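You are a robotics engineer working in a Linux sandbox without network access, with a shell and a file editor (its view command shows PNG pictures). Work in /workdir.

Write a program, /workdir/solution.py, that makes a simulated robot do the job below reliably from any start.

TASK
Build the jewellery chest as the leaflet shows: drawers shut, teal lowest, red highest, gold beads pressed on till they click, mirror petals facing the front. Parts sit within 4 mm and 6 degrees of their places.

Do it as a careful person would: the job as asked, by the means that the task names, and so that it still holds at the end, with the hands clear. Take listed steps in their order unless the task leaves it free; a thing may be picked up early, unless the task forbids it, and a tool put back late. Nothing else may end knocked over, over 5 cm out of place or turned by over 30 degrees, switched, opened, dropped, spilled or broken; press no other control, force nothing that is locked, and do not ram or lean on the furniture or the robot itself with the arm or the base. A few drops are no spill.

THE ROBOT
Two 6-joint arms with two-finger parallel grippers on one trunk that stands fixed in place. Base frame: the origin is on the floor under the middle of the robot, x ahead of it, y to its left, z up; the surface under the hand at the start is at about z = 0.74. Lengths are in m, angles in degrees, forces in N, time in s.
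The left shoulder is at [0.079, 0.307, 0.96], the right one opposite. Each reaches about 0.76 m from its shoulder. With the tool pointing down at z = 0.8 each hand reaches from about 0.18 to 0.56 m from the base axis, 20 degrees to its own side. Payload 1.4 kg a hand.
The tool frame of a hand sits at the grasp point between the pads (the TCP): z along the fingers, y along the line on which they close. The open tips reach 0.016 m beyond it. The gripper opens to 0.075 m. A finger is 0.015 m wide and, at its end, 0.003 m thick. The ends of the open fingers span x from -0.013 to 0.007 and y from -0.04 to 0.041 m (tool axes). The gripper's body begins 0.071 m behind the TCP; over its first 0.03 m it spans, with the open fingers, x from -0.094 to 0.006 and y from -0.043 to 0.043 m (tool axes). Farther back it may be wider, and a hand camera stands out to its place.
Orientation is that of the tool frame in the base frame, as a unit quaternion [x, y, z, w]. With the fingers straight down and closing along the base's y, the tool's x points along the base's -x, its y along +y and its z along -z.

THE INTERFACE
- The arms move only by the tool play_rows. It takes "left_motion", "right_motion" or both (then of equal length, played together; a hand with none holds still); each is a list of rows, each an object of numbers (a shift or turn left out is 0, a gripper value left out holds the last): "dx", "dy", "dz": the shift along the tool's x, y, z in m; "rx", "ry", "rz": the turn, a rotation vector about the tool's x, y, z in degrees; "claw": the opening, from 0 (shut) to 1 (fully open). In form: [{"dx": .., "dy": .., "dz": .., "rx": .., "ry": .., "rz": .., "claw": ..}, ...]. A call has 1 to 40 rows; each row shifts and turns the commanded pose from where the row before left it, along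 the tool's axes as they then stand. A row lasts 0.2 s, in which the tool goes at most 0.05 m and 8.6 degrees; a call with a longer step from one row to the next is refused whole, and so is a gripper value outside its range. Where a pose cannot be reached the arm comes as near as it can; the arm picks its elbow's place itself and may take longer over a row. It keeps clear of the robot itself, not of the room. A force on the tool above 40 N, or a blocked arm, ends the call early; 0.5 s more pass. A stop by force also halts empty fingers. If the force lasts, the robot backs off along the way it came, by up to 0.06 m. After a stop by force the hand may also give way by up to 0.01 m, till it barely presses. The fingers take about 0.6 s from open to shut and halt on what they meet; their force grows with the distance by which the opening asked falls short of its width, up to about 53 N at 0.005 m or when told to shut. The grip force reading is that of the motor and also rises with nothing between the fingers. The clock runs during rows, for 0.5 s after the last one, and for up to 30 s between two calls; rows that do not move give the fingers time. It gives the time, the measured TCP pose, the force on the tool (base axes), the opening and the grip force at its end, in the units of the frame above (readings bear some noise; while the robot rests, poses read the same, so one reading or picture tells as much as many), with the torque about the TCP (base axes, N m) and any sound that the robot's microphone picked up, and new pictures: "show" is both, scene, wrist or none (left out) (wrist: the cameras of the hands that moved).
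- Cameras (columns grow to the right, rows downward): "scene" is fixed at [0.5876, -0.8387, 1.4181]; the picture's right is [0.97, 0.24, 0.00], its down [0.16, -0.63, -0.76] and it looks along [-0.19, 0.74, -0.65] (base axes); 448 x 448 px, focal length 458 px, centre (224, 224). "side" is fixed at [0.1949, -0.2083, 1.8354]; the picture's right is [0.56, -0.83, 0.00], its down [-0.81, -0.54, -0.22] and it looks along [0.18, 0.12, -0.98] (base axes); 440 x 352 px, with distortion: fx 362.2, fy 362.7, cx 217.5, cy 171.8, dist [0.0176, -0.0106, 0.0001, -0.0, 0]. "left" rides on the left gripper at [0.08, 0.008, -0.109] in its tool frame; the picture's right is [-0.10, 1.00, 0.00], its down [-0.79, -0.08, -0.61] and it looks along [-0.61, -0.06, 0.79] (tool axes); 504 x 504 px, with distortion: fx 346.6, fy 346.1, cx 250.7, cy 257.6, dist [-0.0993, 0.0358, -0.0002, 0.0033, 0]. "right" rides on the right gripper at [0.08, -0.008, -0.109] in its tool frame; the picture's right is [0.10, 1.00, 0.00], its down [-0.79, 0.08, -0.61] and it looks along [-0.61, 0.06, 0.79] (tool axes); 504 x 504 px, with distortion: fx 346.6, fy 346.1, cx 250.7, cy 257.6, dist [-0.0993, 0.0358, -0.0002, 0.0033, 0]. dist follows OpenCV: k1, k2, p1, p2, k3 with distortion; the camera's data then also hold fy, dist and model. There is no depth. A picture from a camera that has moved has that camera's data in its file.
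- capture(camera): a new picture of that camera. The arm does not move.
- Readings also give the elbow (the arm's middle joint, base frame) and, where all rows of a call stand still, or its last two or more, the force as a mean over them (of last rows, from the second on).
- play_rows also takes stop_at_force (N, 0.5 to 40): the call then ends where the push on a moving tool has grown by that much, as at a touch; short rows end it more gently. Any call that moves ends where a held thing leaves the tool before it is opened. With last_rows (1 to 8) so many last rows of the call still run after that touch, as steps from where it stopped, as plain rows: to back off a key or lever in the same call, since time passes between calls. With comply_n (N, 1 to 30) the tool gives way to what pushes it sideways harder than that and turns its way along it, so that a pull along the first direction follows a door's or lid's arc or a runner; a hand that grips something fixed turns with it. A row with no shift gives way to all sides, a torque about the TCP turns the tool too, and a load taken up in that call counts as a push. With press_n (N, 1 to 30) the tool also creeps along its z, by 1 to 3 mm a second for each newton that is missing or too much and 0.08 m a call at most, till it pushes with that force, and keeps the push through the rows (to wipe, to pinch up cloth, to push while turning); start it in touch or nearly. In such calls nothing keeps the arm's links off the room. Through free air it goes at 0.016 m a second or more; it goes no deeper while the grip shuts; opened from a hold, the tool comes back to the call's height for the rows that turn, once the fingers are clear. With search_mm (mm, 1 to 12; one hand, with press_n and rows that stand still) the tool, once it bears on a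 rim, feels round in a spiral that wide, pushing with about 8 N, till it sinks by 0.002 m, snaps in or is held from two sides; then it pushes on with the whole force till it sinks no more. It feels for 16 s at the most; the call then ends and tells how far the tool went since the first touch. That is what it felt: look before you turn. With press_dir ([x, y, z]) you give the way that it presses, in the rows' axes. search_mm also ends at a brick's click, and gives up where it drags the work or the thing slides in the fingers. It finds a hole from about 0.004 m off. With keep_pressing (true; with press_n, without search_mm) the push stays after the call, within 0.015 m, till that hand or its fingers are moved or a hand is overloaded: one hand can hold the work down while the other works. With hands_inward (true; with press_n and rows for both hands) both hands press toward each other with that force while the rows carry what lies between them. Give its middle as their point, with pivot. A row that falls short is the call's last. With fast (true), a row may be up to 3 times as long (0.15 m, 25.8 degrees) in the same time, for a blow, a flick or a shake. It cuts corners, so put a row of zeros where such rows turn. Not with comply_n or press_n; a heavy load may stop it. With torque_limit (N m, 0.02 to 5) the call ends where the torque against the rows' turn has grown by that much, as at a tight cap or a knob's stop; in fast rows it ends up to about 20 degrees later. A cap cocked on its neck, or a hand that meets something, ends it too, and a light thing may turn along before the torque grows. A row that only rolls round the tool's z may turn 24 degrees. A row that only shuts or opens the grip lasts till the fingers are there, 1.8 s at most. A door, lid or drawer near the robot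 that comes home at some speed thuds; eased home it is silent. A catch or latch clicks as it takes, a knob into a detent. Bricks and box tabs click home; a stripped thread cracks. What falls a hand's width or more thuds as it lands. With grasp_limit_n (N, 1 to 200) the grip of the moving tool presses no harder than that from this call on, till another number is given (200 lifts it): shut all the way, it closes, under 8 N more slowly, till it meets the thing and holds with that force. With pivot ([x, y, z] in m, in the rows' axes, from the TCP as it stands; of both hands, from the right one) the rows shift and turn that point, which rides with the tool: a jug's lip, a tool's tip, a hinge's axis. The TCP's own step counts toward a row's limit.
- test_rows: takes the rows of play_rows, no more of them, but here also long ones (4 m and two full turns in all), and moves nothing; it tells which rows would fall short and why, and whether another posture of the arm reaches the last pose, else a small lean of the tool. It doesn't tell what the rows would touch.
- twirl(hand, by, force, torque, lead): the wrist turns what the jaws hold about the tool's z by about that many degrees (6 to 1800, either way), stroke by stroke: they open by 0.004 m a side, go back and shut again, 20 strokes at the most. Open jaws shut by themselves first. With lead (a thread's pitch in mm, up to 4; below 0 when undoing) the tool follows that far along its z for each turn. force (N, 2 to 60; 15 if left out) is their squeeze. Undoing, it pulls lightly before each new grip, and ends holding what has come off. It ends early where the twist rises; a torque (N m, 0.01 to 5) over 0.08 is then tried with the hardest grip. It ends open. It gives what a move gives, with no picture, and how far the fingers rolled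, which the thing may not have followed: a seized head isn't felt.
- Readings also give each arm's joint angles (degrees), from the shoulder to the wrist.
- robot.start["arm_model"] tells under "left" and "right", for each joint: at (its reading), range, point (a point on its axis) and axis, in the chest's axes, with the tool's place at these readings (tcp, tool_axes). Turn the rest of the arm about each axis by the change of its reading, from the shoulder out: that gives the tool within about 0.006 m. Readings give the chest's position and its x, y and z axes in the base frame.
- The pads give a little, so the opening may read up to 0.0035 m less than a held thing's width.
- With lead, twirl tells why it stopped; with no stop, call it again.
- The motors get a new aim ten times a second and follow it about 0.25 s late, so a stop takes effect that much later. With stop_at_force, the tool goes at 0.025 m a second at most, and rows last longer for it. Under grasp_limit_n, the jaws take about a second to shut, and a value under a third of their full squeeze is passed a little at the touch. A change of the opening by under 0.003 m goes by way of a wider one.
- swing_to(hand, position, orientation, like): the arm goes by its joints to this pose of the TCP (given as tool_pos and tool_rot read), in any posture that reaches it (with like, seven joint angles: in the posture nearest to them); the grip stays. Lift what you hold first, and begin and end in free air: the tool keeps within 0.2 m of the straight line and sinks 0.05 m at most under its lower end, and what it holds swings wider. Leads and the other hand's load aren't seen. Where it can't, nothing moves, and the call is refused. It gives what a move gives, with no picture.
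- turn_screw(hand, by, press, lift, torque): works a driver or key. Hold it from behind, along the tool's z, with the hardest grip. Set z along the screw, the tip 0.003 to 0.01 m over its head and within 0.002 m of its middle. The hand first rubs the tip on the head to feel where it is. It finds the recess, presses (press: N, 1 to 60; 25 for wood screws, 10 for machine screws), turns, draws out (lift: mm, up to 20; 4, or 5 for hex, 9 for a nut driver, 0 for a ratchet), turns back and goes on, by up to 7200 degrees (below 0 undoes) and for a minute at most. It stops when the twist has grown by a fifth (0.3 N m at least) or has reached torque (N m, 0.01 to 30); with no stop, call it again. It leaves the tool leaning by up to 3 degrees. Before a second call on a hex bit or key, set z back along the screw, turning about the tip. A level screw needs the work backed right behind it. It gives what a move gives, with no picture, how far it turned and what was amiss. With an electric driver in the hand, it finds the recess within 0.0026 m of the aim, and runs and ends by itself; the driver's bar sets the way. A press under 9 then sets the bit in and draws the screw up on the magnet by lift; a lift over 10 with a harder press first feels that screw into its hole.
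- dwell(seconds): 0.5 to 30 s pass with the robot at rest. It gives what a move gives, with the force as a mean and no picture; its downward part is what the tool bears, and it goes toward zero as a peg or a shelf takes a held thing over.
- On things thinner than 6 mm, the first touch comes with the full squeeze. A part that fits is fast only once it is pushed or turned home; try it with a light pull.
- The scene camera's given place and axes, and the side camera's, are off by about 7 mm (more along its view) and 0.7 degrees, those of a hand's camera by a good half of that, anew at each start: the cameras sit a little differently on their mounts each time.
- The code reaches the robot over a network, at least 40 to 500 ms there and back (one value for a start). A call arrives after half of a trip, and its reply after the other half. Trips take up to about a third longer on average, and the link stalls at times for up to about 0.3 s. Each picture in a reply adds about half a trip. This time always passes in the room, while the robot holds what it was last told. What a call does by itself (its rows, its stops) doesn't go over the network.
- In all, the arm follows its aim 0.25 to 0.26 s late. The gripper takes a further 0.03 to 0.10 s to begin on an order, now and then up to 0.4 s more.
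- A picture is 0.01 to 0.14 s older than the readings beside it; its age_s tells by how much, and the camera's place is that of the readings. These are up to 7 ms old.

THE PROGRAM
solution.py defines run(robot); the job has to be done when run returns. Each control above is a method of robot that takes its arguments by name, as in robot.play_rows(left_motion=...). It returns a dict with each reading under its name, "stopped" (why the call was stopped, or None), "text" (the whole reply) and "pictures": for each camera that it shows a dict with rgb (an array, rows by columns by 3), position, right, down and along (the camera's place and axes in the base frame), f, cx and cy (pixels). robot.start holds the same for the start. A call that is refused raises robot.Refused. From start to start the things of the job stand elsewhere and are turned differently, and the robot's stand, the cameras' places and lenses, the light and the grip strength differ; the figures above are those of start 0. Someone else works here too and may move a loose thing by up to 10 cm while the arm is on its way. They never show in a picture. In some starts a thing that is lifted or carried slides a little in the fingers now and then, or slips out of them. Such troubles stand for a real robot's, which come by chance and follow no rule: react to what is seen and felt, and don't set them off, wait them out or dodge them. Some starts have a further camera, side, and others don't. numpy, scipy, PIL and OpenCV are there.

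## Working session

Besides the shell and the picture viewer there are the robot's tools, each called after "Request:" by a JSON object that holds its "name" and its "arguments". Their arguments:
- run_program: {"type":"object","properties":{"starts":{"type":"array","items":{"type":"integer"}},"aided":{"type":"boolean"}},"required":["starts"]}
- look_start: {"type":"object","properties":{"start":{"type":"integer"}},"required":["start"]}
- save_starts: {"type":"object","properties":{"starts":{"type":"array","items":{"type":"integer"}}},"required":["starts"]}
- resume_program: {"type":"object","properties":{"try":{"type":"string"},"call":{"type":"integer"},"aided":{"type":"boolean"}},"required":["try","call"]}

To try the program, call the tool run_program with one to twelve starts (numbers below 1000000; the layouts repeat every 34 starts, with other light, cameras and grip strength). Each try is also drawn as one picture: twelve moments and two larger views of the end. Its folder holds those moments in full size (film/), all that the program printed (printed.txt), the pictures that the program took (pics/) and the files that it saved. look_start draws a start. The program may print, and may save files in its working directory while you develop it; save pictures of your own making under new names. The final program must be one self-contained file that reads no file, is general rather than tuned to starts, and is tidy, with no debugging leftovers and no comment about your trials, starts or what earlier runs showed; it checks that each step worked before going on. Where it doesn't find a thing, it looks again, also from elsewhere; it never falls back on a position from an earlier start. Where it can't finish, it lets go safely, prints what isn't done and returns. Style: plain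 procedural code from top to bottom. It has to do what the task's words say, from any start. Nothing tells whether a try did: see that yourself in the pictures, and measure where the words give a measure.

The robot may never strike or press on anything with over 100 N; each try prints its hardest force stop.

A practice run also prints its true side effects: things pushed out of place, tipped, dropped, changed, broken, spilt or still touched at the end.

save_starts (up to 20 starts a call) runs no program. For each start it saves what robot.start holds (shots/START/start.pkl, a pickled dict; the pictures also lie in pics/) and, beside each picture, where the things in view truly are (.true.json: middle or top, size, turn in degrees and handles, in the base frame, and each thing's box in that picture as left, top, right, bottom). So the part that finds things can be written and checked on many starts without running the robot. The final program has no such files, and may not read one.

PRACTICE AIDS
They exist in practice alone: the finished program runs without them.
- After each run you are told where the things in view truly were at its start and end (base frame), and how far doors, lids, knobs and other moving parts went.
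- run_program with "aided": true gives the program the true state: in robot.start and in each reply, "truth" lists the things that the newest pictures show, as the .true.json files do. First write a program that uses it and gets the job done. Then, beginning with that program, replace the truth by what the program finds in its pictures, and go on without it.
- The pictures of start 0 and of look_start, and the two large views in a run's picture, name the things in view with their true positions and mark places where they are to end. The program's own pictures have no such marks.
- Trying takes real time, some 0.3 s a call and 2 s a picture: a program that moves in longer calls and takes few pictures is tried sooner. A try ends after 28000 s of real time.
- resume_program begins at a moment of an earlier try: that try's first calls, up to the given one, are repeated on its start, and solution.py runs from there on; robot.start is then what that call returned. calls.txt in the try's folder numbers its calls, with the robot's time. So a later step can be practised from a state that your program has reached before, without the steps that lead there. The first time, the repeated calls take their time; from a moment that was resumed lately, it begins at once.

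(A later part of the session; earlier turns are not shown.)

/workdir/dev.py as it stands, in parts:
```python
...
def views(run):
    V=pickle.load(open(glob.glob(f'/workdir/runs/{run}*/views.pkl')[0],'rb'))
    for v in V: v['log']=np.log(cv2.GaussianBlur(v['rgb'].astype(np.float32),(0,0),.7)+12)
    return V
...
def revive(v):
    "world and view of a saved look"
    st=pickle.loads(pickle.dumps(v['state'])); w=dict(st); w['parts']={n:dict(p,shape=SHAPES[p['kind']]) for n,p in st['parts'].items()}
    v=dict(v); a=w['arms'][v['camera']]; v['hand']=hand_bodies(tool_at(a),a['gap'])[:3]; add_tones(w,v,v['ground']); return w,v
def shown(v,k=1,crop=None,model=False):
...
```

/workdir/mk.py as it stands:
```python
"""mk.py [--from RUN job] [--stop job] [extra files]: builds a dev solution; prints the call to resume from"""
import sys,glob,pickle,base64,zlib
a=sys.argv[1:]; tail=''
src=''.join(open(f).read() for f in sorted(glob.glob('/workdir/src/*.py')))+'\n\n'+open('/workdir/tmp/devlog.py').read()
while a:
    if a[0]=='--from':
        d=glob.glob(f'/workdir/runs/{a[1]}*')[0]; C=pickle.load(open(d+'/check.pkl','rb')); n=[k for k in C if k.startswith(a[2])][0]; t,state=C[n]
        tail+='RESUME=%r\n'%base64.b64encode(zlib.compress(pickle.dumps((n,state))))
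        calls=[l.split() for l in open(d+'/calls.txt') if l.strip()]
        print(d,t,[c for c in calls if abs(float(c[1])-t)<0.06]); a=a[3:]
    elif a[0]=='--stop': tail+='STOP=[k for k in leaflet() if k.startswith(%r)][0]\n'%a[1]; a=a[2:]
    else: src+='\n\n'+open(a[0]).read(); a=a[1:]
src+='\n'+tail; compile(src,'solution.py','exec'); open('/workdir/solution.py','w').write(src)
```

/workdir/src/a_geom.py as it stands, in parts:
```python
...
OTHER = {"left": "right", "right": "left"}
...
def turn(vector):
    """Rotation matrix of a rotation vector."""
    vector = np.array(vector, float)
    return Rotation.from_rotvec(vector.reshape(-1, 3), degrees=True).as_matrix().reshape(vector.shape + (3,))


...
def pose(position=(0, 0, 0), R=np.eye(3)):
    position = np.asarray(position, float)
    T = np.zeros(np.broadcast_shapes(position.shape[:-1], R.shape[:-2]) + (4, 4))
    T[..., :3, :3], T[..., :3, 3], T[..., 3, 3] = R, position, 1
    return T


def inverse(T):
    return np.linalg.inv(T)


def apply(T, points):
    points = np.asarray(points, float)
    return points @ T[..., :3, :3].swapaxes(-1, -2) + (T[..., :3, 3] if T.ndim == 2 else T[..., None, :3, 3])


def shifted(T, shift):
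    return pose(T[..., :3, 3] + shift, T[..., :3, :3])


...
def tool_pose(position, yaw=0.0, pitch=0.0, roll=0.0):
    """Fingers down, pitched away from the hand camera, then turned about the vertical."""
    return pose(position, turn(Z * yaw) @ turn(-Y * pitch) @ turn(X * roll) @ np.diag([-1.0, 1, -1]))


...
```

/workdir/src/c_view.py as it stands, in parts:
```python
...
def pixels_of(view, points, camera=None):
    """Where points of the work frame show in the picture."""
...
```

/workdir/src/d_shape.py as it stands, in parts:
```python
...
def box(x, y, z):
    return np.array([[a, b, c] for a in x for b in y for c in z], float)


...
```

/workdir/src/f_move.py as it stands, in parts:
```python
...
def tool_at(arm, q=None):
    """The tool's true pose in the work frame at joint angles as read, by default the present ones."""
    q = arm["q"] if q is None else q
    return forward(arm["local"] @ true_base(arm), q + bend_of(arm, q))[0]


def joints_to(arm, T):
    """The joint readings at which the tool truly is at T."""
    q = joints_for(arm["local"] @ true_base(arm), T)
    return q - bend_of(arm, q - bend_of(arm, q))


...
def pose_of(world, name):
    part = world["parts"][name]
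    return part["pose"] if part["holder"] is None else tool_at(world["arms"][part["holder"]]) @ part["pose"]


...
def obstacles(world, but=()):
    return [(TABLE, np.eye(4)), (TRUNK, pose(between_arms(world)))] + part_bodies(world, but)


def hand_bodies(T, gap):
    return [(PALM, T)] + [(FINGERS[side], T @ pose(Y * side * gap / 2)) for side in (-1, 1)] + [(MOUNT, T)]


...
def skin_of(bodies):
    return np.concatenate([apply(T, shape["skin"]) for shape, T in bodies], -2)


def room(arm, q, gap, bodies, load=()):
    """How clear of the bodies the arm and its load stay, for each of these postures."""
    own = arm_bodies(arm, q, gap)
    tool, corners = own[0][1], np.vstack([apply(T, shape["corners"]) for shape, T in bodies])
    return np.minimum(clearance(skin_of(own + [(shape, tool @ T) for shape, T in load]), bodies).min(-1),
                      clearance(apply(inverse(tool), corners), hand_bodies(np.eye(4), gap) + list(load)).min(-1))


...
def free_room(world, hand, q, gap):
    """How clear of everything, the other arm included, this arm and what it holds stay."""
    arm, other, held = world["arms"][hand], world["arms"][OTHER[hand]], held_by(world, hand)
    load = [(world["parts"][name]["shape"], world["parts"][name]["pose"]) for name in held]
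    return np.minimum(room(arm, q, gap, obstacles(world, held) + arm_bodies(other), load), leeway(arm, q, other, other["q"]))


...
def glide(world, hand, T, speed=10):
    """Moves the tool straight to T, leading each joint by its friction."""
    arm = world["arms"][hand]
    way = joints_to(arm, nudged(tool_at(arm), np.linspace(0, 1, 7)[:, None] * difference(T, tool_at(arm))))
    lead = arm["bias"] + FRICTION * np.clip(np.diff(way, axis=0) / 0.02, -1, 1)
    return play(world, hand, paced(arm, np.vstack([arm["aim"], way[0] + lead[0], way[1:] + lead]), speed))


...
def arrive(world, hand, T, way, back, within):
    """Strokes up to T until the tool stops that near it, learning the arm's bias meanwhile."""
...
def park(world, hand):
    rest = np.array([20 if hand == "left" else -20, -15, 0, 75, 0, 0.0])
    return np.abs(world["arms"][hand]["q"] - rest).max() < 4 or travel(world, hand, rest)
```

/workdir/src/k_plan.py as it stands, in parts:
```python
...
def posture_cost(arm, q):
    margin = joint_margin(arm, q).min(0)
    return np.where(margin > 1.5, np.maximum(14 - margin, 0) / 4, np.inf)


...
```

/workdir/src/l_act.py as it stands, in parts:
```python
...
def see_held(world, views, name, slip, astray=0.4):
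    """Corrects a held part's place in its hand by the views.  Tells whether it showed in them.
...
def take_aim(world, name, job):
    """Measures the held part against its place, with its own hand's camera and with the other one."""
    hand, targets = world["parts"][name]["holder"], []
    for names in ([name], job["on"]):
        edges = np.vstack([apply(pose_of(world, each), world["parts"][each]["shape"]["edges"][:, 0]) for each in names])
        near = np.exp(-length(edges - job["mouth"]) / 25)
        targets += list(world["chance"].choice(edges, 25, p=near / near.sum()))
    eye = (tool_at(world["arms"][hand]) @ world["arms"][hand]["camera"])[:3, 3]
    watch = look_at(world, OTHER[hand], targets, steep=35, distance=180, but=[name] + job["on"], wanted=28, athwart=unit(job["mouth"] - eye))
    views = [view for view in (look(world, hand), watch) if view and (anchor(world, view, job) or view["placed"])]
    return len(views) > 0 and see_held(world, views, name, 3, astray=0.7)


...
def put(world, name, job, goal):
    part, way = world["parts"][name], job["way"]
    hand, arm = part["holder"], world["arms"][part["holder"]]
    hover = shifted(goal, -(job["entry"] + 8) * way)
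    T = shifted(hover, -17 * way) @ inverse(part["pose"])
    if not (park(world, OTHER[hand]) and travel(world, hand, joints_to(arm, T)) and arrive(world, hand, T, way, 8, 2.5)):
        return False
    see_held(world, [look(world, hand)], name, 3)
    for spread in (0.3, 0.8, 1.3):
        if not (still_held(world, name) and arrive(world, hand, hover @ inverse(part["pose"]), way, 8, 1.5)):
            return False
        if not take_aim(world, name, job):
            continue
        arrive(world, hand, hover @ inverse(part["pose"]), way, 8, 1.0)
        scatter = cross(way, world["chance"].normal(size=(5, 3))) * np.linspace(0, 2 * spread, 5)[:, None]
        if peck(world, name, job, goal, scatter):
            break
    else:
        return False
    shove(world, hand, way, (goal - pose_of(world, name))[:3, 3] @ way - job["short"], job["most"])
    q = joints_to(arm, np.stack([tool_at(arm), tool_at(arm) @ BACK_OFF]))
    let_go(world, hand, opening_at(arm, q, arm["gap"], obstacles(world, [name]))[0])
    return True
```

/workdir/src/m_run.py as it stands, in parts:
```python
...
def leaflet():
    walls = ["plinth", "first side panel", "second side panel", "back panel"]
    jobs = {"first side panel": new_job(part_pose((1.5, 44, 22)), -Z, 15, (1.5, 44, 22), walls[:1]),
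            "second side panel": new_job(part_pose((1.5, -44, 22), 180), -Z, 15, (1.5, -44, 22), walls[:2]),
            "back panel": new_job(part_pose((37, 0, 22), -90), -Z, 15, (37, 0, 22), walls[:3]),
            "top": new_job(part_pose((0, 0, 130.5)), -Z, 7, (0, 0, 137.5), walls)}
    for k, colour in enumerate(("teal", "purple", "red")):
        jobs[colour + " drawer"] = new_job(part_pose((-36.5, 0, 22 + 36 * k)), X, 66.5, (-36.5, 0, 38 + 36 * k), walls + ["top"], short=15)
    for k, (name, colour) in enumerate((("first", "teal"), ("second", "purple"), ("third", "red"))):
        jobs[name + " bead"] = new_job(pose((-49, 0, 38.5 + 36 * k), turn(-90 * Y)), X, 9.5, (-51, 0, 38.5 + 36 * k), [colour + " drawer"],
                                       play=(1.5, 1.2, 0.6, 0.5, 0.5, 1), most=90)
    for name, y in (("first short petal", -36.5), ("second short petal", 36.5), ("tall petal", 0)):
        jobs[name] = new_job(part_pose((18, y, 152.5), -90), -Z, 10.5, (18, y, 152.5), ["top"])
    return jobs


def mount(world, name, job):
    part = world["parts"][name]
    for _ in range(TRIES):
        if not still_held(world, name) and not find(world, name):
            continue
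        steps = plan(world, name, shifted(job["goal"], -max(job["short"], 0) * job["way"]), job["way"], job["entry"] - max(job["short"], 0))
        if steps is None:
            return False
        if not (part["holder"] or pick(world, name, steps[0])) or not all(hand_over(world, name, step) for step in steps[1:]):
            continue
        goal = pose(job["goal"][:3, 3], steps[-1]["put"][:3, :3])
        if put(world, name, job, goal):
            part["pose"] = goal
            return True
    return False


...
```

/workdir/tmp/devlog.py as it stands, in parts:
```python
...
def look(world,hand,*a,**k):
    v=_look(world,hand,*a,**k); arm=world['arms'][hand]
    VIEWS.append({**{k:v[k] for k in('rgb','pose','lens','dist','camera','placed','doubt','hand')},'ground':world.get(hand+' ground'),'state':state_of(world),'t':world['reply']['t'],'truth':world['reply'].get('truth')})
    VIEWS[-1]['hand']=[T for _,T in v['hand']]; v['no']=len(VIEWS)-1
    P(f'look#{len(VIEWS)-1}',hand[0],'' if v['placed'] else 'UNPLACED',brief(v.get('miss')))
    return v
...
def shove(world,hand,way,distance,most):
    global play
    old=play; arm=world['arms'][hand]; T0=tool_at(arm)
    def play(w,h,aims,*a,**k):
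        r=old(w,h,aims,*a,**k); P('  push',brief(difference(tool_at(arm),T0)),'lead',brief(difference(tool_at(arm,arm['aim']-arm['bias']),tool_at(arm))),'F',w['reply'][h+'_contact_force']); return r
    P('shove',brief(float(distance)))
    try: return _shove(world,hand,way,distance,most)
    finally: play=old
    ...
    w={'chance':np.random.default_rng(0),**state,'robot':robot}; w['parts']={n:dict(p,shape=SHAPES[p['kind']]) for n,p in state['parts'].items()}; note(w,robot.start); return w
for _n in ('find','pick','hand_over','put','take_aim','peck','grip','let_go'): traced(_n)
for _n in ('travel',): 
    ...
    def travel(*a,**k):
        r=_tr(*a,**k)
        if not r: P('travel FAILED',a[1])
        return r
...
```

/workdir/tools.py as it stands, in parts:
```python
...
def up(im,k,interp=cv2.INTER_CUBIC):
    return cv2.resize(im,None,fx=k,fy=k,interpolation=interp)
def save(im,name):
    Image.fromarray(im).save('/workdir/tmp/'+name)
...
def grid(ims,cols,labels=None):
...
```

```bash
cd /workdir; ./lg 021 . 100 | grep -v look#
```

```text
290 ===== top
290 > find top
 302 fit 0 top [-0.3 0 0 -0.4 -0.3 0.1] 0.93
302 plan top 3.5s [('left', 18, 3, 30, 0.0, -0.3, -1.0, 18), ('right', -19, -45, 6, -0.5, 0.9, 0.0, 11), ('left', -37, 0, 6, 1.0, 
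302 > pick top
 312 fit 1 top [-0.3 0 0.3 -0.6 0.4 0.1] 0.86
  324 claw left 0.00 -> 17.20
326 > hand_over top
 331 fit 2 top [0.7 0.2 -0.4 0.3 0 0] 0.78
 343 fit 3 top [1.1 -0.2 0.7 0.4 -0.1 -0.9] 0.74
  347 claw right 0.00 -> 9.50
  349 claw left 39.20 -> 39.10
358 > hand_over top
 362 fit 4 top [-0.1 -0.3 -0.3 -0.1 0.2 0.1] 0.80
 371 fit 5 top [-0.4 0.6 -1.4 -0.1 -0.2 0.1] 1.00
  377 claw left 0.00 -> 9.60
  379 claw right 31.40 -> 31.60
386 > put top T[0 0 130.5 0 0 0]
 403 fit 6 top [1.1 -0.2 0.4 0.4 -0.4 -0.2] 0.88
 405 > take_aim top
  410 fit 8 plinth [0.5 0.9 -0.1 0 0 -0.4] 0.96
  410 fit 7 plinth [1.3 0.5 0 -0.1 0.1 0.2] 0.92
  410 fit 8 7 top [-4.2 -0.3 -0.6 0.2 0.2 -0.4] 0.90
 415 > peck top T[0 0 130.5 0 0 0] arr
  416 stroke l [-1.3 -0.9 -6.8 0.2 0.1 0]  tip [-1.3 -0.9 -6.9]
 416 shove 1.12
 417   push [0.6 -0.2 -0.3 -0.8 -0.2 0] lead [-1.2 -1.1 -3.9 -0.2 -0.2 0.2] F [-2.1, 2.8, 1.7]
 418   push [-0.5 -1.5 0.1 -1.3 -0.5 -0.1] lead [-0.5 0.3 -8.6 0.7 0.2 0.3] F [0.8, 0.9, 1.4]
 419   push [-0.1 -1.4 0.5 -1.5 -0.6 0.1] lead [-0.7 0.9 -9.7 1.4 0.5 0.2] F [0.4, 0.6, 1.5]
  421 claw left 31.60 -> 31.30
423 ===== teal drawer
423 > find teal drawer
 435 fit 9 teal [-0.5 -0.3 -0.2 -0.3 0.3 -0.2] 0.95
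435 plan teal drawer 1.7s [('right', 22, 38, 33, -0.3, 0.0, -0.9, 3), ('left', -22, 0, 19, 0.8, 0.0, -0.6, 6)]
435 > pick teal drawer
 444 fit 10 teal [0.6 -0.2 0.4 0 -0.5 0.5] 0.87
  450 claw right 0.00 -> 2.00
452 > hand_over teal drawer
 458 fit 11 teal [-0.3 -0.1 1 0.2 -0.1 -0.2] 0.85
 468 fit 12 teal [0.5 -2 0.2 0.5 0.7 0.9] 0.97
  476 claw left 0.00 -> 4.30
  478 claw right 24.00 -> 24.10
484 > put teal drawer T[-36.5 0 22 0 0 0]
 512 fit 13 teal [2.8 -0.4 -2.7 -1.1 -1.2 0] 0.99
 514 > take_aim teal drawer
  520 fit 15 plinth [0.7 -0.1 0.3 0 0.1 0.1] 0.91
  520 fit 14 plinth [0.1 -0.3 -0.1 0 0 -0.2] 0.66
  520 fit 15 14 teal [0.1 -0.1 0 -0.2 -0.1 0] 0.76
 524 > peck teal drawer T[-36.5 0 22 0 0 0] arr
  526 stroke l [6.4 -0.8 -0.4 -0.1 0 0]  tip [6.4 -0.8 -0.4]
 526 shove 45.12
 526   push [4.6 0.1 0.5 0.1 -0.1 0.1] lead [3 -2.5 -1.8 -0.6 0.1 -0.3] F [-1.3, 2.1, -0.3]
 527   push [9.3 0.4 0.4 0.1 -0.2 0.1] lead [2.9 -2.8 -2 -0.6 0.2 -0.4] F [1.0, -1.9, -1.2]
 528   push [11.1 0.9 -0.2 0.7 0 -0.2] lead [3.8 0.2 -3.4 -0.1 0.6 -0.1] F [-3.3, 5.3, 0.8]
 529   push [17.5 1.6 -0.3 0.4 0.1 -0.2] lead [3.2 -0.7 -3.3 -0.2 0.5 -0.1] F [-2.6, 4.5, -0.1]
 530   push [23.1 1.6 -0.1 0.3 0.2 0] lead [3.1 -1.3 -3.5 -0.2 0.4 -0.1] F [-3.5, 5.4, 1.2]
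 530   push [27.4 1.2 0.3 0.3 0.1 -0.1] lead [3.3 -1.5 -3.9 -0.3 0.4 -0.1] F [0.4, -1.2, 1.3]
 531   push [31.1 0.6 0 0.1 0.1 0] lead [3 -1.3 -3.8 -0.3 0.4 -0.1] F [-1.8, 5.4, 0.9]
 532   push [33 0.2 0.1 0.2 0.1 0] lead [3.7 -1.2 -4 -0.4 0.4 -0.2] F [-0.9, 1.8, 0.6]
 533 !! None ['left hand out of reach, approached as far as the arm can: row 1 (row 1: the arm would meet the other arm; short by 
 533   push [33.1 0.2 0.2 0.2 0.1 0] lead [0 0 0 0 0 0] F [-1.2, 0.7, 0.7]
  535 claw left 26.50 -> 26.10
537 ===== purple drawer
```

```bash
cd /workdir; python - <<'E'
p='src/l_act.py'; s=open(p).read()
s=s.replace('''    return len(views) > 0 and see_held(world, views, name, 3, astray=0.7)''','''    seen = len(views) > 0 and see_held(world, views, name, 3, astray=0.7)
    return park(world, OTHER[hand]) and seen''')
s+='''

def press(world, name, job, spot, gap):
    """Pushes a part that has entered its place the rest of the way, with the fingertips on a spot of it."""
    part, way, bodies = world["parts"][name], job["way"], obstacles(world, [name])
    yaw, pitch = (each.ravel() for each in np.meshgrid(np.arange(-45, 46, 15), np.arange(0, 91, 5)))
    R = turn(yaw[:, None] * Z) @ turn(pitch[:, None] * -Y) @ tool_pose((0, 0, 0))[:3, :3]
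    tips = skin_of(hand_bodies(pose(R=R), gap)[1:3])
    foremost = R @ (0.5, 0, 16)
    foremost += ((tips @ way).max(1) - foremost @ way)[:, None] * way
    T, short = pose(apply(job["goal"], spot) - foremost, R), (job["goal"] - part["pose"])[:3, 3] @ way
    options = []
    for hand, arm in world["arms"].items():
        q = joints_to(arm, np.stack([T, shifted(T, -short * way), shifted(T, -(short + 25) * way)]))
        cost = posture_cost(arm, q) + 6 * (1 - R[:, :, 2] @ way) + np.abs(yaw) / 15
        for i in [i for i in np.argsort(cost)[:40] if cost[i] < np.inf]:
            spare = room(arm, q[:, i], gap, bodies).min()
            options += [(cost[i] + max(8 - spare, 0) ** 2 / 2, hand, i)] * bool(spare > 1.5)
    if not options:
        return False
    _, hand, i = min(options)
    arm, ready = world["arms"][hand], shifted(T[i], -(short + 25) * way)
    if not (park(world, OTHER[hand]) and travel(world, hand, joints_to(arm, ready), gap) and arrive(world, hand, ready, way, 8, 2)):
        return False
    look(world, hand)
    if arrive(world, hand, shifted(ready, 20 * way), way, 8, 1.5):
        shove(world, hand, way, short + 8, job["most"])
    return glide(world, hand, shifted(tool_at(arm), -30 * way))
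'''
open(p,'w').write(s)
p='src/m_run.py'; s=open(p).read()
s=s.replace('''            part["pose"] = goal
''','''            if job["short"] > 0:
                press(world, name, job, (-5, 0, 16.5), 18)
            part["pose"] = goal
''')
open(p,'w').write(s)
p='tmp/devlog.py'; s=open(p).read()
s=s.replace("'grip','let_go')","'grip','let_go','press')")
open(p,'w').write(s)
E
python mk.py --from 021 teal --stop 'second bead'
```

```text
/workdir/runs/021_start0 423.0 [['195', '423.0', 's', 'play_rows']]
```

Request:
{"name": "resume_program", "arguments": {"try": "021_start0", "call": 195}}

```text
start 0: the program ran to its end; ended at 784 s after 166 calls; force stops 0; side effects: none; picture: runs/022_start0/film.png
truly, at the start (base frame, m): chest side panel middle [0.53, -0.018, 0.816], turned 0.0 degrees; chest side panel middle [0.53, 0.04, 0.816], turned 0.0 degrees; chest back panel middle [0.53, 0.101, 0.816], turned 0.0 degrees; marble chest top middle [0.409, 0.253, 0.759], turned -28.0 degrees; teal chest drawer middle [0.403, -0.315, 0.765], turned -90.0 degrees; purple chest drawer middle [0.533, -0.315, 0.765], turned -90.0 degrees; red chest drawer middle [0.533, -0.445, 0.765], turned -90.0 degrees; tall crest petal middle [0.391, -0.016, 0.791], turned 0.0 degrees; short crest petal middle [0.39, 0.042, 0.779], turned 0.0 degrees; short crest petal middle [0.39, 0.1, 0.779], turned 0.0 degrees; gold drawer bead middle [0.395, -0.415, 0.755], turned -90.0 degrees; gold drawer bead middle [0.389, -0.456, 0.755], turned -72.0 degrees; gold drawer bead middle [0.395, -0.515, 0.755], turned -90.0 degrees; grey project board middle [0.455, -0.15, 0.753], turned -90.0 degrees; marble chest plinth middle [0.503, -0.15, 0.759], turned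 -90.0 degrees
truly, at the end (base frame, m): chest side panel middle [0.506, -0.109, 0.82], turned 0.0 degrees; chest side panel middle [0.506, -0.189, 0.82], turned 180.0 degrees; chest back panel middle [0.541, -0.149, 0.82], turned 90.0 degrees; marble chest top middle [0.507, -0.149, 0.889], turned -90.0 degrees; teal chest drawer middle [0.495, -0.149, 0.787], turned -90.0 degrees; purple chest drawer middle [0.495, -0.149, 0.823], turned -90.0 degrees; red chest drawer middle [0.49, -0.149, 0.859], turned -90.0 degrees; tall crest petal middle [0.391, -0.016, 0.791], turned 0.0 degrees; short crest petal middle [0.39, 0.042, 0.779], turned 0.0 degrees; short crest petal middle [0.39, 0.1, 0.779], turned 0.0 degrees; gold drawer bead middle [0.395, -0.415, 0.755], turned -90.0 degrees; gold drawer bead middle [0.389, -0.456, 0.755], turned -72.0 degrees; gold drawer bead middle [0.395, -0.515, 0.755], turned -90.0 degrees
Not done: first bead
```

```bash
cd /workdir; ./lg 022 . 200 | grep -v 'look#\|claw' | awk '/push/{n++; if(n%3!=0 && !bead) next} /first bead/{bead=1} {print}' | tail -n +8
```

```text
 462 fit 2 teal [0.1 0.3 0.2 0.3 0 -0.1] 0.85
 469 fit 3 teal [0.9 -1.8 0.5 0.4 0.6 0.7] 0.98
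485 > put teal drawer T[-36.5 0 22 0 0 0]
 512 fit 4 teal [3 -0.3 -1.4 -1 -1.1 0] 0.99
 516 > take_aim teal drawer
  524 fit 6 plinth [0.7 -0.1 0.2 0 0.1 0] 0.91
  524 fit 5 plinth [0.4 -0.3 0 0 0 -0.3] 0.76
  524 fit 6 5 teal [-0.4 -0.1 0 -0.2 0.3 0.1] 0.74
 536 > peck teal drawer T[-36.5 0 22 0 0 0] arr
  537 stroke l [6.7 0.1 -0.7 0.2 0.2 0]  tip [6.7 0.1 -1.1]
 537 shove 44.84
 540   push [11 0.2 0.4 0.5 0 0.1] lead [2.8 1.5 -4.1 0.2 0.6 -0.4] F [-1.9, 2.8, 0.3]
 542   push [24.8 1.5 1.2 0.3 0.1 -0.2] lead [1.1 0.5 -5.6 0 0.5 -0.2] F [1.4, -4.4, -0.5]
 544   push [38.5 0.6 0.8 0 0 0] lead [3.1 -0.1 -6.5 -0.1 0.5 -0.1] F [-1.1, 0.4, 0.7]
 547   push [46.6 0.3 0.6 0.1 0 0.1] lead [3.3 0.3 -7.2 -0.2 0.5 -0.3] F [0.2, 1.3, 0.7]
551 > press teal drawer (-5,0,16.50) 18
 572 shove 22.45
 574   push [13.5 -0.2 -0.3 0.1 0 0] lead [1.2 -0.1 -2.6 -0.5 0.7 0.4] F [-1.7, 0.5, 1.5]
 577   push [20.2 -0.8 -1.8 -0.9 0.8 0.3] lead [9.1 0.3 -0.9 0.5 -0.2 -0.1] F [-7.5, -0.4, 5.5]
579 ===== purple drawer
579 > find purple drawer
 588 fit 8 purple [0.3 -0.4 0.1 0 0.3 0] 0.94
588 plan purple drawer 0.7s [('right', -21, 0, 22, 0.6, 0.0, -0.8, 6)]
588 > pick purple drawer
 596 fit 9 purple [0.7 0 -0.1 0.1 -0.2 0.3] 0.92
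601 > put purple drawer T[-36.5 0 58 0 0 0]
 623 fit 10 purple [1.2 0.1 0.6 0.1 1 0] 0.80
 625 > take_aim purple drawer
  631 fit 12 plinth [0.5 0.7 0.2 -0.1 0.1 0.7] 0.85
  631 fit 11 plinth [0.8 1.3 0.1 0 0 -0.3] 0.84
  631 fit 12 11 purple [-0.2 0.2 0.2 0.5 -1 -0.1] 0.79
 640 > peck purple drawer T[-36.5 0 58 0 0 0] arr
  642 stroke r [8.9 0.4 -0.2 0.1 -0.1 0.1]  tip [8.9 0.5 -0.1]
 642 shove 42.56
 643   push [9.7 -0.5 0.7 -0.2 0.2 0.3] lead [1.2 0.1 -2.3 -0.1 0.4 0.1] F [-0.4, 1.4, 0.7]
 646   push [18.3 -0.2 0.3 0 0.2 0.2] lead [2.3 0.4 -2.7 -0.1 0.2 0] F [-1.1, 0.1, 0.0]
 648   push [26.8 0.1 0 0.2 0.1 -0.1] lead [2.8 0.1 -2.9 -0.3 0.1 0.2] F [-1.3, 0.2, 1.6]
 650   push [33 -0.5 -0.6 0.1 -0.1 -0.2] lead [3.5 0.6 -2.4 -0.3 0.3 0.3] F [-1.4, -1.3, -0.4]
656 > press purple drawer (-5,0,16.50) 18
 677 shove 19.44
 678   push [5.8 -0.6 -0.4 0 -0.1 0.1] lead [2 -1.3 -0.4 -0.3 0 -0.4] F [-1.4, 1.3, 0.5]
 680   push [16 -1.3 0.5 0.4 0 -0.3] lead [5.5 3.1 -4.2 0.2 0.6 0] F [-3.8, 1.9, 1.5]
 682   push [20 -2.1 4 0.8 -0.2 -0.4] lead [10 5.9 -9.8 -0.9 0.8 0.5] F [-5.5, 0.9, 2.5]
684 ===== red drawer
684 > find red drawer
 696 fit 14 red [0.4 -0.7 0 -0.1 0.3 0] 0.92
696 plan red drawer 0.7s [('right', -20, 0, 23, 0.6, 0.0, -0.8, 6)]
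696 > pick red drawer
 701 fit 15 red [0.7 0 -0.1 0.1 -0.4 0] 0.88
710 > put red drawer T[-36.5 0 94 0 0 0]
 732 fit 16 red [0.9 0.2 0.1 0.1 0.7 0.1] 0.88
 734 > take_aim red drawer
  740 fit 18 plinth [0.7 0.2 0.3 0 0.1 0.1] 0.86
  740 fit 17 plinth [0.7 1 0 0.1 0.1 -0.4] 0.66
  740 fit 18 17 red [-1.2 0.4 0.5 0.4 -0.1 0.1] 0.69
 748 > peck red drawer T[-36.5 0 94 0 0 0] arr
  750 stroke r [8.2 0.8 0.7 0.1 0.2 0.3]  tip [8.2 1.3 0.5]
 750 shove 43.36
 752   push [16.3 -0.3 0.9 -0.1 0.2 0.3] lead [1.2 -0.7 -2.6 -0.2 0.4 0.1] F [-1.2, 0.1, 0.1]
 754   push [28.3 0.3 0.1 0.1 0.1 -0.1] lead [1.6 -1.6 -3 -0.4 0.3 0.4] F [-1.0, 0.1, 1.6]
 757   push [40 0 -0.5 0.1 -0.1 -0.1] lead [1.3 -1.8 -2.4 -0.4 0.5 0.4] F [-2.3, -0.5, 1.0]
762 > press red drawer (-5,0,16.50) 18
 768 shove 22.92
 769   push [9.7 -1.3 -2.4 0 0.6 0.1] lead [2.7 0.6 0.4 -0.3 0.1 0.2] F [-2.7, -0.6, -0.9]
 772   push [16.4 -1 -1.1 -0.1 0.3 -0.1] lead [3.5 1.7 1 0.1 -0.3 0.3] F [-0.7, -0.7, 0.9]
775 ===== first bead
775 > find first bead
 778 fit 20 bead [-0.3 0.1 0.3 0 0 0] 0.86
778 plan first bead 2.6s None
```

```bash
cd /workdir; ./lg 022 'press red' 14 | grep push; python - <<'E'
exec(open('/workdir/dev.py').read())
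V=views('022'); ims=[]
def crop(v,P,r=40,k=6):
    p=pixels_of(v,np.array(P,float)).astype(int); im=np.pad(v['rgb'],((r,r),(r,r),(0,0)))
    return cv2.rotate(up((255*(im[p[1]:p[1]+2*r,p[0]:p[0]+2*r]/255.)**.7).astype(np.uint8),k),cv2.ROTATE_180)
w,v=revive(V[20]); ims.append(crop(v,pose_of(w,'first bead')[:3,3]))
w,v=revive(V[15]); ims.append(crop(v,apply(pose_of(w,'red drawer'),(-10,0,16.5))))
w,v=revive(V[3]); ims.append(crop(v,apply(pose_of(w,'teal drawer'),(-10,0,16.5))))
save(grid(ims,3),'a.png')
E
```

```text
 768   push [6.9 1.1 1.6 0.1 -0.3 0] lead [2.6 0.8 -0.7 0.2 -0.1 0.3] F [-1.2, -0.9, 0.3]
 769   push [9.7 -1.3 -2.4 0 0.6 0.1] lead [2.7 0.6 0.4 -0.3 0.1 0.2] F [-2.7, -0.6, -0.9]
 770   push [12 -1.4 -1.6 -0.2 0.5 0.1] lead [3.2 1.2 0.5 0 -0.1 0.2] F [-0.3, 0.3, -0.5]
 771   push [14.5 -0.9 -1.4 -0.2 0.4 0] lead [3 1.3 0.8 0 -0.2 0.2] F [-0.6, -0.7, -1.0]
 772   push [16.4 -1 -1.1 -0.1 0.3 -0.1] lead [3.5 1.7 1 0.1 -0.3 0.3] F [-0.7, -0.7, 0.9]
 772   push [22.6 -0.1 -0.1 -0.1 0.3 -0.1] lead [3.2 1.1 0.4 0.1 -0.4 0.4] F [-0.4, -0.5, -0.1]
 773   push [27.4 -0.1 -0.2 0 0.2 -0.1] lead [3.5 1.2 0.4 0 -0.4 0.4] F [-2.2, -1.3, 0.2]
```

View /workdir/tmp/a.png

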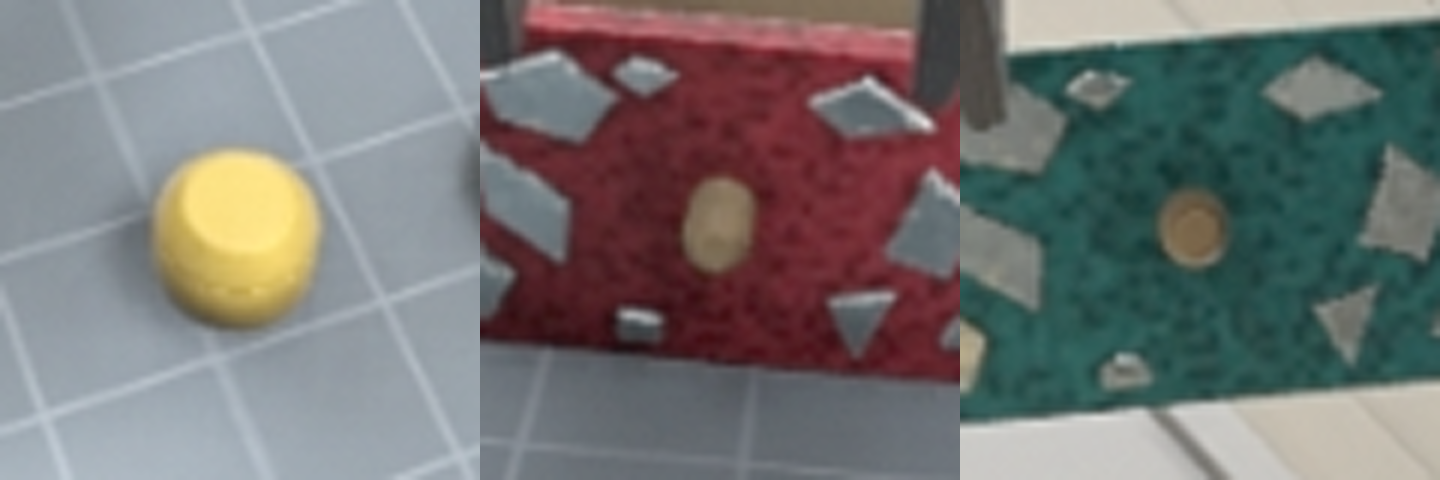

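```bash
cd /workdir; python - <<'E'
p='src/l_act.py'; s=open(p).read()
s=s.replace("np.arange(0, 91, 5)))","np.arange(45, 91, 5)))")
s=s.replace('''    tips = skin_of(hand_bodies(pose(R=R), gap)[1:3])
''','''    tips = apply(pose(R=R), box((-5, 6.3), (-gap / 2 - 1, gap / 2 + 1), (16,)))
''')
s=s.replace('''(goal - pose_of(world, name))[:3, 3] @ way - job["short"], job["most"])''','''(goal - pose_of(world, name))[:3, 3] @ way - (job["short"] if job["short"] > 5 else -1), job["most"])''')
open(p,'w').write(s)
p='src/m_run.py'; s=open(p).read()
s=s.replace("most=90)","short=2.5, most=90)").replace('if job["short"] > 0:','if job["short"] > 5:')
open(p,'w').write(s)
E
python mk.py --from 022 red --stop 'first short'
```

```text
/workdir/runs/022_start0 684.5 [['312', '684.5', 's', 'play_rows']]
```

Request:
{"name": "resume_program", "arguments": {"try": "022_start0", "call": 312}}

```text
start 0: the program ran to its end; ended at 859 s after 78 calls; force stops 0; side effects: chest drawer broken; chest knob is still touched; picture: runs/023_start0/film.png
truly, at the start (base frame, m): chest side panel middle [0.53, -0.018, 0.816], turned 0.0 degrees; chest side panel middle [0.53, 0.04, 0.816], turned 0.0 degrees; chest back panel middle [0.53, 0.101, 0.816], turned 0.0 degrees; marble chest top middle [0.409, 0.253, 0.759], turned -28.0 degrees; teal chest drawer middle [0.403, -0.315, 0.765], turned -90.0 degrees; purple chest drawer middle [0.533, -0.315, 0.765], turned -90.0 degrees; red chest drawer middle [0.533, -0.445, 0.765], turned -90.0 degrees; tall crest petal middle [0.391, -0.016, 0.791], turned 0.0 degrees; short crest petal middle [0.39, 0.042, 0.779], turned 0.0 degrees; short crest petal middle [0.39, 0.1, 0.779], turned 0.0 degrees; gold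 drawer bead middle [0.395, -0.415, 0.755], turned -90.0 degrees; gold drawer bead middle [0.389, -0.456, 0.755], turned -72.0 degrees; gold drawer bead middle [0.395, -0.515, 0.755], turned -90.0 degrees; grey project board middle [0.455, -0.15, 0.753], turned -90.0 degrees; marble chest plinth middle [0.503, -0.15, 0.759], turned -90.0 degrees
truly, at the end (base frame, m): chest side panel middle [0.508, -0.107, 0.82], turned 0.0 degrees; chest side panel middle [0.508, -0.19, 0.82], turned 180.0 degrees; chest back panel middle [0.543, -0.148, 0.82], turned 90.0 degrees; marble chest top middle [0.508, -0.145, 0.893], turned -92.0 degrees; teal chest drawer middle [0.498, -0.147, 0.787], turned -90.0 degrees; purple chest drawer middle [0.429, -0.121, 0.78], turned -91.0 degrees; red chest drawer middle [0.498, -0.149, 0.859], turned -90.0 degrees; tall crest petal middle [0.393, -0.015, 0.791], turned 0.0 degrees; short crest petal middle [0.392, 0.043, 0.779], turned 0.0 degrees; short crest petal middle [0.392, 0.101, 0.779], turned 0.0 degrees; gold drawer bead middle [0.308, -0.363, 1.081], turned 152.0 degrees; gold drawer bead middle [0.391, -0.455, 0.755], turned -72.0 degrees; gold drawer bead middle [0.397, -0.514, 0.755], turned -90.0 degrees; grey project board middle [0.458, -0.149, 0.753], turned -90.0 degrees; marble chest plinth middle [0.506, -0.148, 0.759], turned -90.0 degrees
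Not done: first bead
```

```bash
cd /workdir; ./lg 023 'press red' 90 | grep -v 'look#'
```

```text
775 > press red drawer (-5,0,16.50) 18
 792 shove 23.56
 793   push [4.7 -0.1 -0.1 0 0 0] lead [2.1 0.1 -3.2 0.8 0.3 -0.2] F [-0.3, 1.2, 0.2]
 794   push [8.2 -1 0.4 0 0 -0.1] lead [3.3 1.1 -3.7 0.8 0.4 -0.1] F [0.0, 1.2, 0.2]
 794   push [12.3 0 0.1 0 -0.1 -0.1] lead [2.8 0.6 -3.7 0.8 0.4 -0.1] F [-1.1, 0.8, 0.9]
 795   push [16.2 -0.2 0.6 -0.1 -0.3 0] lead [2.9 0.8 -4.3 0.9 0.6 -0.2] F [-0.8, 1.1, 0.0]
 796   push [20 0 -0.1 0.1 0.1 0] lead [2.9 0.8 -3.9 0.8 0.3 -0.2] F [-0.8, 1.1, -1.6]
 797   push [23.3 0 0.1 0 0.2 -0.1] lead [3.5 0.9 -4.2 0.8 0.2 -0.1] F [-1.6, 2.7, 1.1]
 798   push [25 -0.3 1.3 -0.1 0.1 0] lead [4.9 1.3 -5.4 0.9 0.2 -0.2] F [-1.4, 1.5, 2.1]
800 ===== first bead
800 > find first bead
 810 fit 6 bead [-0.8 0.1 0.3 0 0 0] 1.00
810 plan first bead 4.7s [('right', 6, 0, 10, -0.5, 0.0, -0.9, 18)]
810 > pick first bead
 824 fit 7 bead [1.1 0 -0.1 0 0 0] 1.00
  828 claw right 0.00 -> 16.70
830 > put first bead T[-49 0 38.5 0 -90 0]
 842 !! None ['heard: crack']
848 < put False 
```

```bash
cd /workdir; tail -12 runs/023*/log.txt | cut -c1-150; tail -12 runs/023*/calls.txt; ls runs/023*/film;  python - <<'E'
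exec(open('/workdir/dev.py').read())
import glob
F=sorted(glob.glob('/workdir/runs/023*/film/*.png')); 
save(grid([up(np.array(Image.open(f).convert('RGB'))[40:340,150:400],2) for f in F[-3:]],3),'a.png')
E
```

```text
 824 fit 7 bead [1.1 0 -0.1 0 0 0] 1.00
 824 > grip first bead 32.00
  826 stroke r [0 0.5 0.3 0 0.1 0.3] 
  828 claw right 0.00 -> 16.70
830 > put first bead T[-49 0 38.5 0 -90 0]
 840 stroke r [6.2 -29 18.5 -4.8 -4.4 -7] 
 842 !! None ['heard: crack']
 842 stroke r [7.6 -26.6 16.4 -4.1 -4.6 -7.9] 
 844 stroke r [8 -24.8 15 -3.7 -4.6 -8.1] 
 846 stroke r [8.8 -22.9 14.1 -3.6 -4.6 -7.8] 
 848 stroke r [9.4 -21.7 12.9 -3.1 -4.4 -7.3] 
848 < put False 
379 824.0 s play_rows
380 824.1 s capture
381 826.5 s play_rows
382 827.9 s play_rows
383 829.9 s play_rows
384 838.7 s play_rows
385 840.4 s play_rows
386 842.2 s play_rows
387 844.0 s play_rows
388 845.8 s play_rows
389 847.5 s play_rows
390 858.9 s play_rows
00_421s.png
01_444s.png
02_469s.png
03_535s.png
04_566s.png
05_598s.png
06_631s.png
07_671s.png
08_707s.png
09_787s.png
10_830s.png
11_859s.png
```

View /workdir/tmp/a.png

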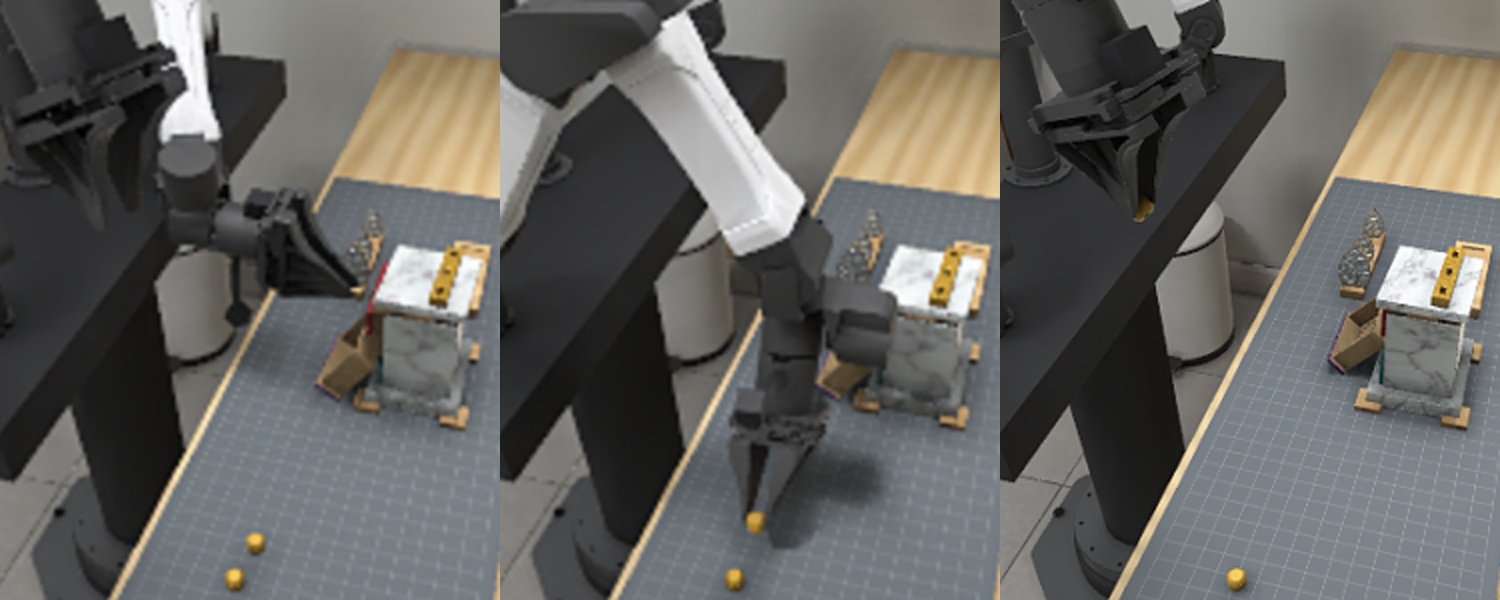

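```bash
cd /workdir; head -42 runs/023*/log.txt | grep -v push | cut -c1-110; python - <<'E'
exec(open('/workdir/dev.py').read())
V=views('023')
save(grid([cv2.rotate(shown(V[i],.9),cv2.ROTATE_180) for i in (2,3,4)],3),'a.png')
E
```

```text
684 ===== red drawer
684 > find red drawer
 696 look#0 r  [-1.2 -0.9 -0.2 -0.1 0 -0.2]
 696 fit 0 red [0.4 -0.7 0 -0.2 0.3 -0.1] 0.92
696 plan red drawer 0.7s [('right', -20, 0, 23, 0.6, 0.0, -0.8, 6)]
696 > pick red drawer
 701 stroke r [0 -0.5 1.5 -0.3 -0.3 -0.5] 
 701 look#1 r  [-1 -0.5 -0.4 0 0 -0.1]
 701 fit 1 red [0.7 0 0 0.1 -0.4 0] 0.89
 701 > grip red drawer 28.00
  704 stroke r [-0.5 -0.2 1.6 0 -0.2 -0.2] 
  706 stroke r [-0.5 0.5 -0.5 0 0 0.2] 
  707 claw right 0.00 -> 4.60
709 > put red drawer T[-36.5 0 94 0 0 0]
 730 stroke r [-0.6 0.6 -1.4 -0.1 0.5 0.5] 
 730 look#2 r  [-1.6 0.1 -0.1 0.1 0.1 0.2]
 730 fit 2 red [2.7 0.3 0.2 0.3 0.5 -0.1] 0.85
 732 stroke r [-0.8 0.3 -0.1 0 0.2 0.3] 
 732 > take_aim red drawer
  738 look#3 l  [1 1.4 0.9 0.1 0 0.2]
  738 look#4 r  [-1.6 0.1 -0.3 0 0 0.2]
  738 fit 4 plinth [-0.1 0.8 0 0 0 -0.3] 0.42
  738 fit 3 plinth [0.4 1 -0.1 0 0.1 -0.1] 0.45
  738 fit 4 3 red [-1.2 0.4 0.4 0.3 0.1 -0.2] 0.71
 746 stroke r [0.6 1.5 0.5 -0.1 0.3 0.2] 
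 748 stroke r [0.4 -1.2 -1 -0.1 -0.1 -0.3] 
 750 stroke r [0.6 0.8 0 0.1 0.1 0.2] 
 752 stroke r [-0.4 -0.9 0.3 0 0.1 0.1] 
 753 stroke r [-0.8 -1 -0.3 0.1 -0.1 0] 
 753 > peck red drawer T[-36.5 0 94 0 0 0] arr
  755 stroke r [8.8 0 0.5 0.1 -0.2 0.2]  tip [8.8 0.3 0.8]
 755 shove 42.62
```

View /workdir/tmp/a.png

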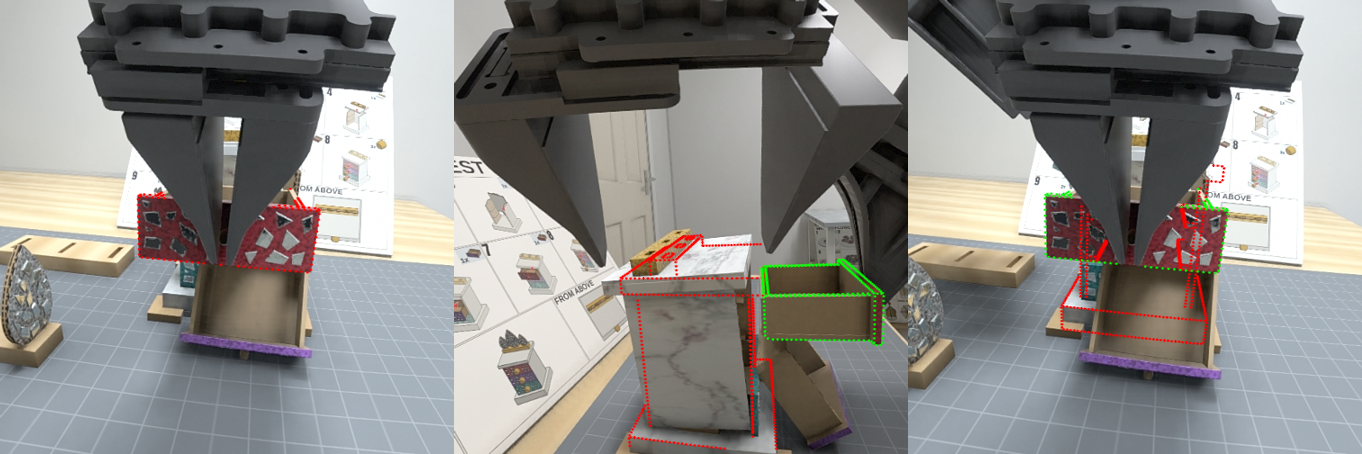

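```bash
cd /workdir; sed -n 319,324p runs/023*/calls.txt; cat > tmp/t20.py <<'E'
exec(open('/workdir/dev.py').read())
import time
V=views('023'); w1,_=revive(V[1]); w,_=revive(V[2]); a=w['arms']['right']; goal=a['q'].copy()
w['chance']=w1['chance']
G=inverse(w['parts']['red drawer']['pose']); a['local']=w1['arms']['right']['local']
a['q']=a['aim']=joints_to(a,shifted(pose_of(w1,'red drawer')@G,32*Z)); print(a['q'],goal)
def play(world,hand,aims,claw=None):
    q=np.array(aims)-a['bias']; print(len(q)); r=free_room(world,hand,q,a['gap']); T=tool_at(a,q)
    for k in range(0,len(q),4): print(k,q[k].round(),T[k,:3,3].round(),r[k].round())
    print('min',r.min(),r.argmin()); return True
t=time.time(); print(travel(w,'right',goal),time.time()-t)
E
python tmp/t20.py
```

```text
319 703.9 s play_rows
320 705.9 s play_rows
321 707.2 s play_rows
322 709.0 s play_rows
323 728.1 s play_rows
324 729.9 s play_rows
[-22.43  29.81  23.39   1.48  13.37 -19.83] [ 32.97   0.1   45.13  12.25 -15.98  27.34]
31
0 [-23.  29.  22.   3.  14. -20.] [ -14. -297.   66.] 30.0
4 [-29.  16.  13.  21.  21. -24.] [ -26. -330.  180.] 30.0
8 [-26.   4.   9.  36.  21. -22.] [ -50. -288.  264.] 30.0
12 [ -6.  -6.  12.  43.  11. -12.] [ -81. -165.  290.] 30.0
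16 [ 18. -19.  17.  53.  -2.  -1.] [-161.  -68.  312.] 30.0
20 [ 51. -36.  22.  65. -19.  16.] [-280.  -29.  326.] 30.0
24 [ 42. -19.  33.  39. -18.  21.] [-200.   13.  234.] 22.0
28 [ 34.  -2.  44.  15. -16.  27.] [-152.    3.  126.] 17.0
min 14.668463444406598 29
True 12.647863864898682
```

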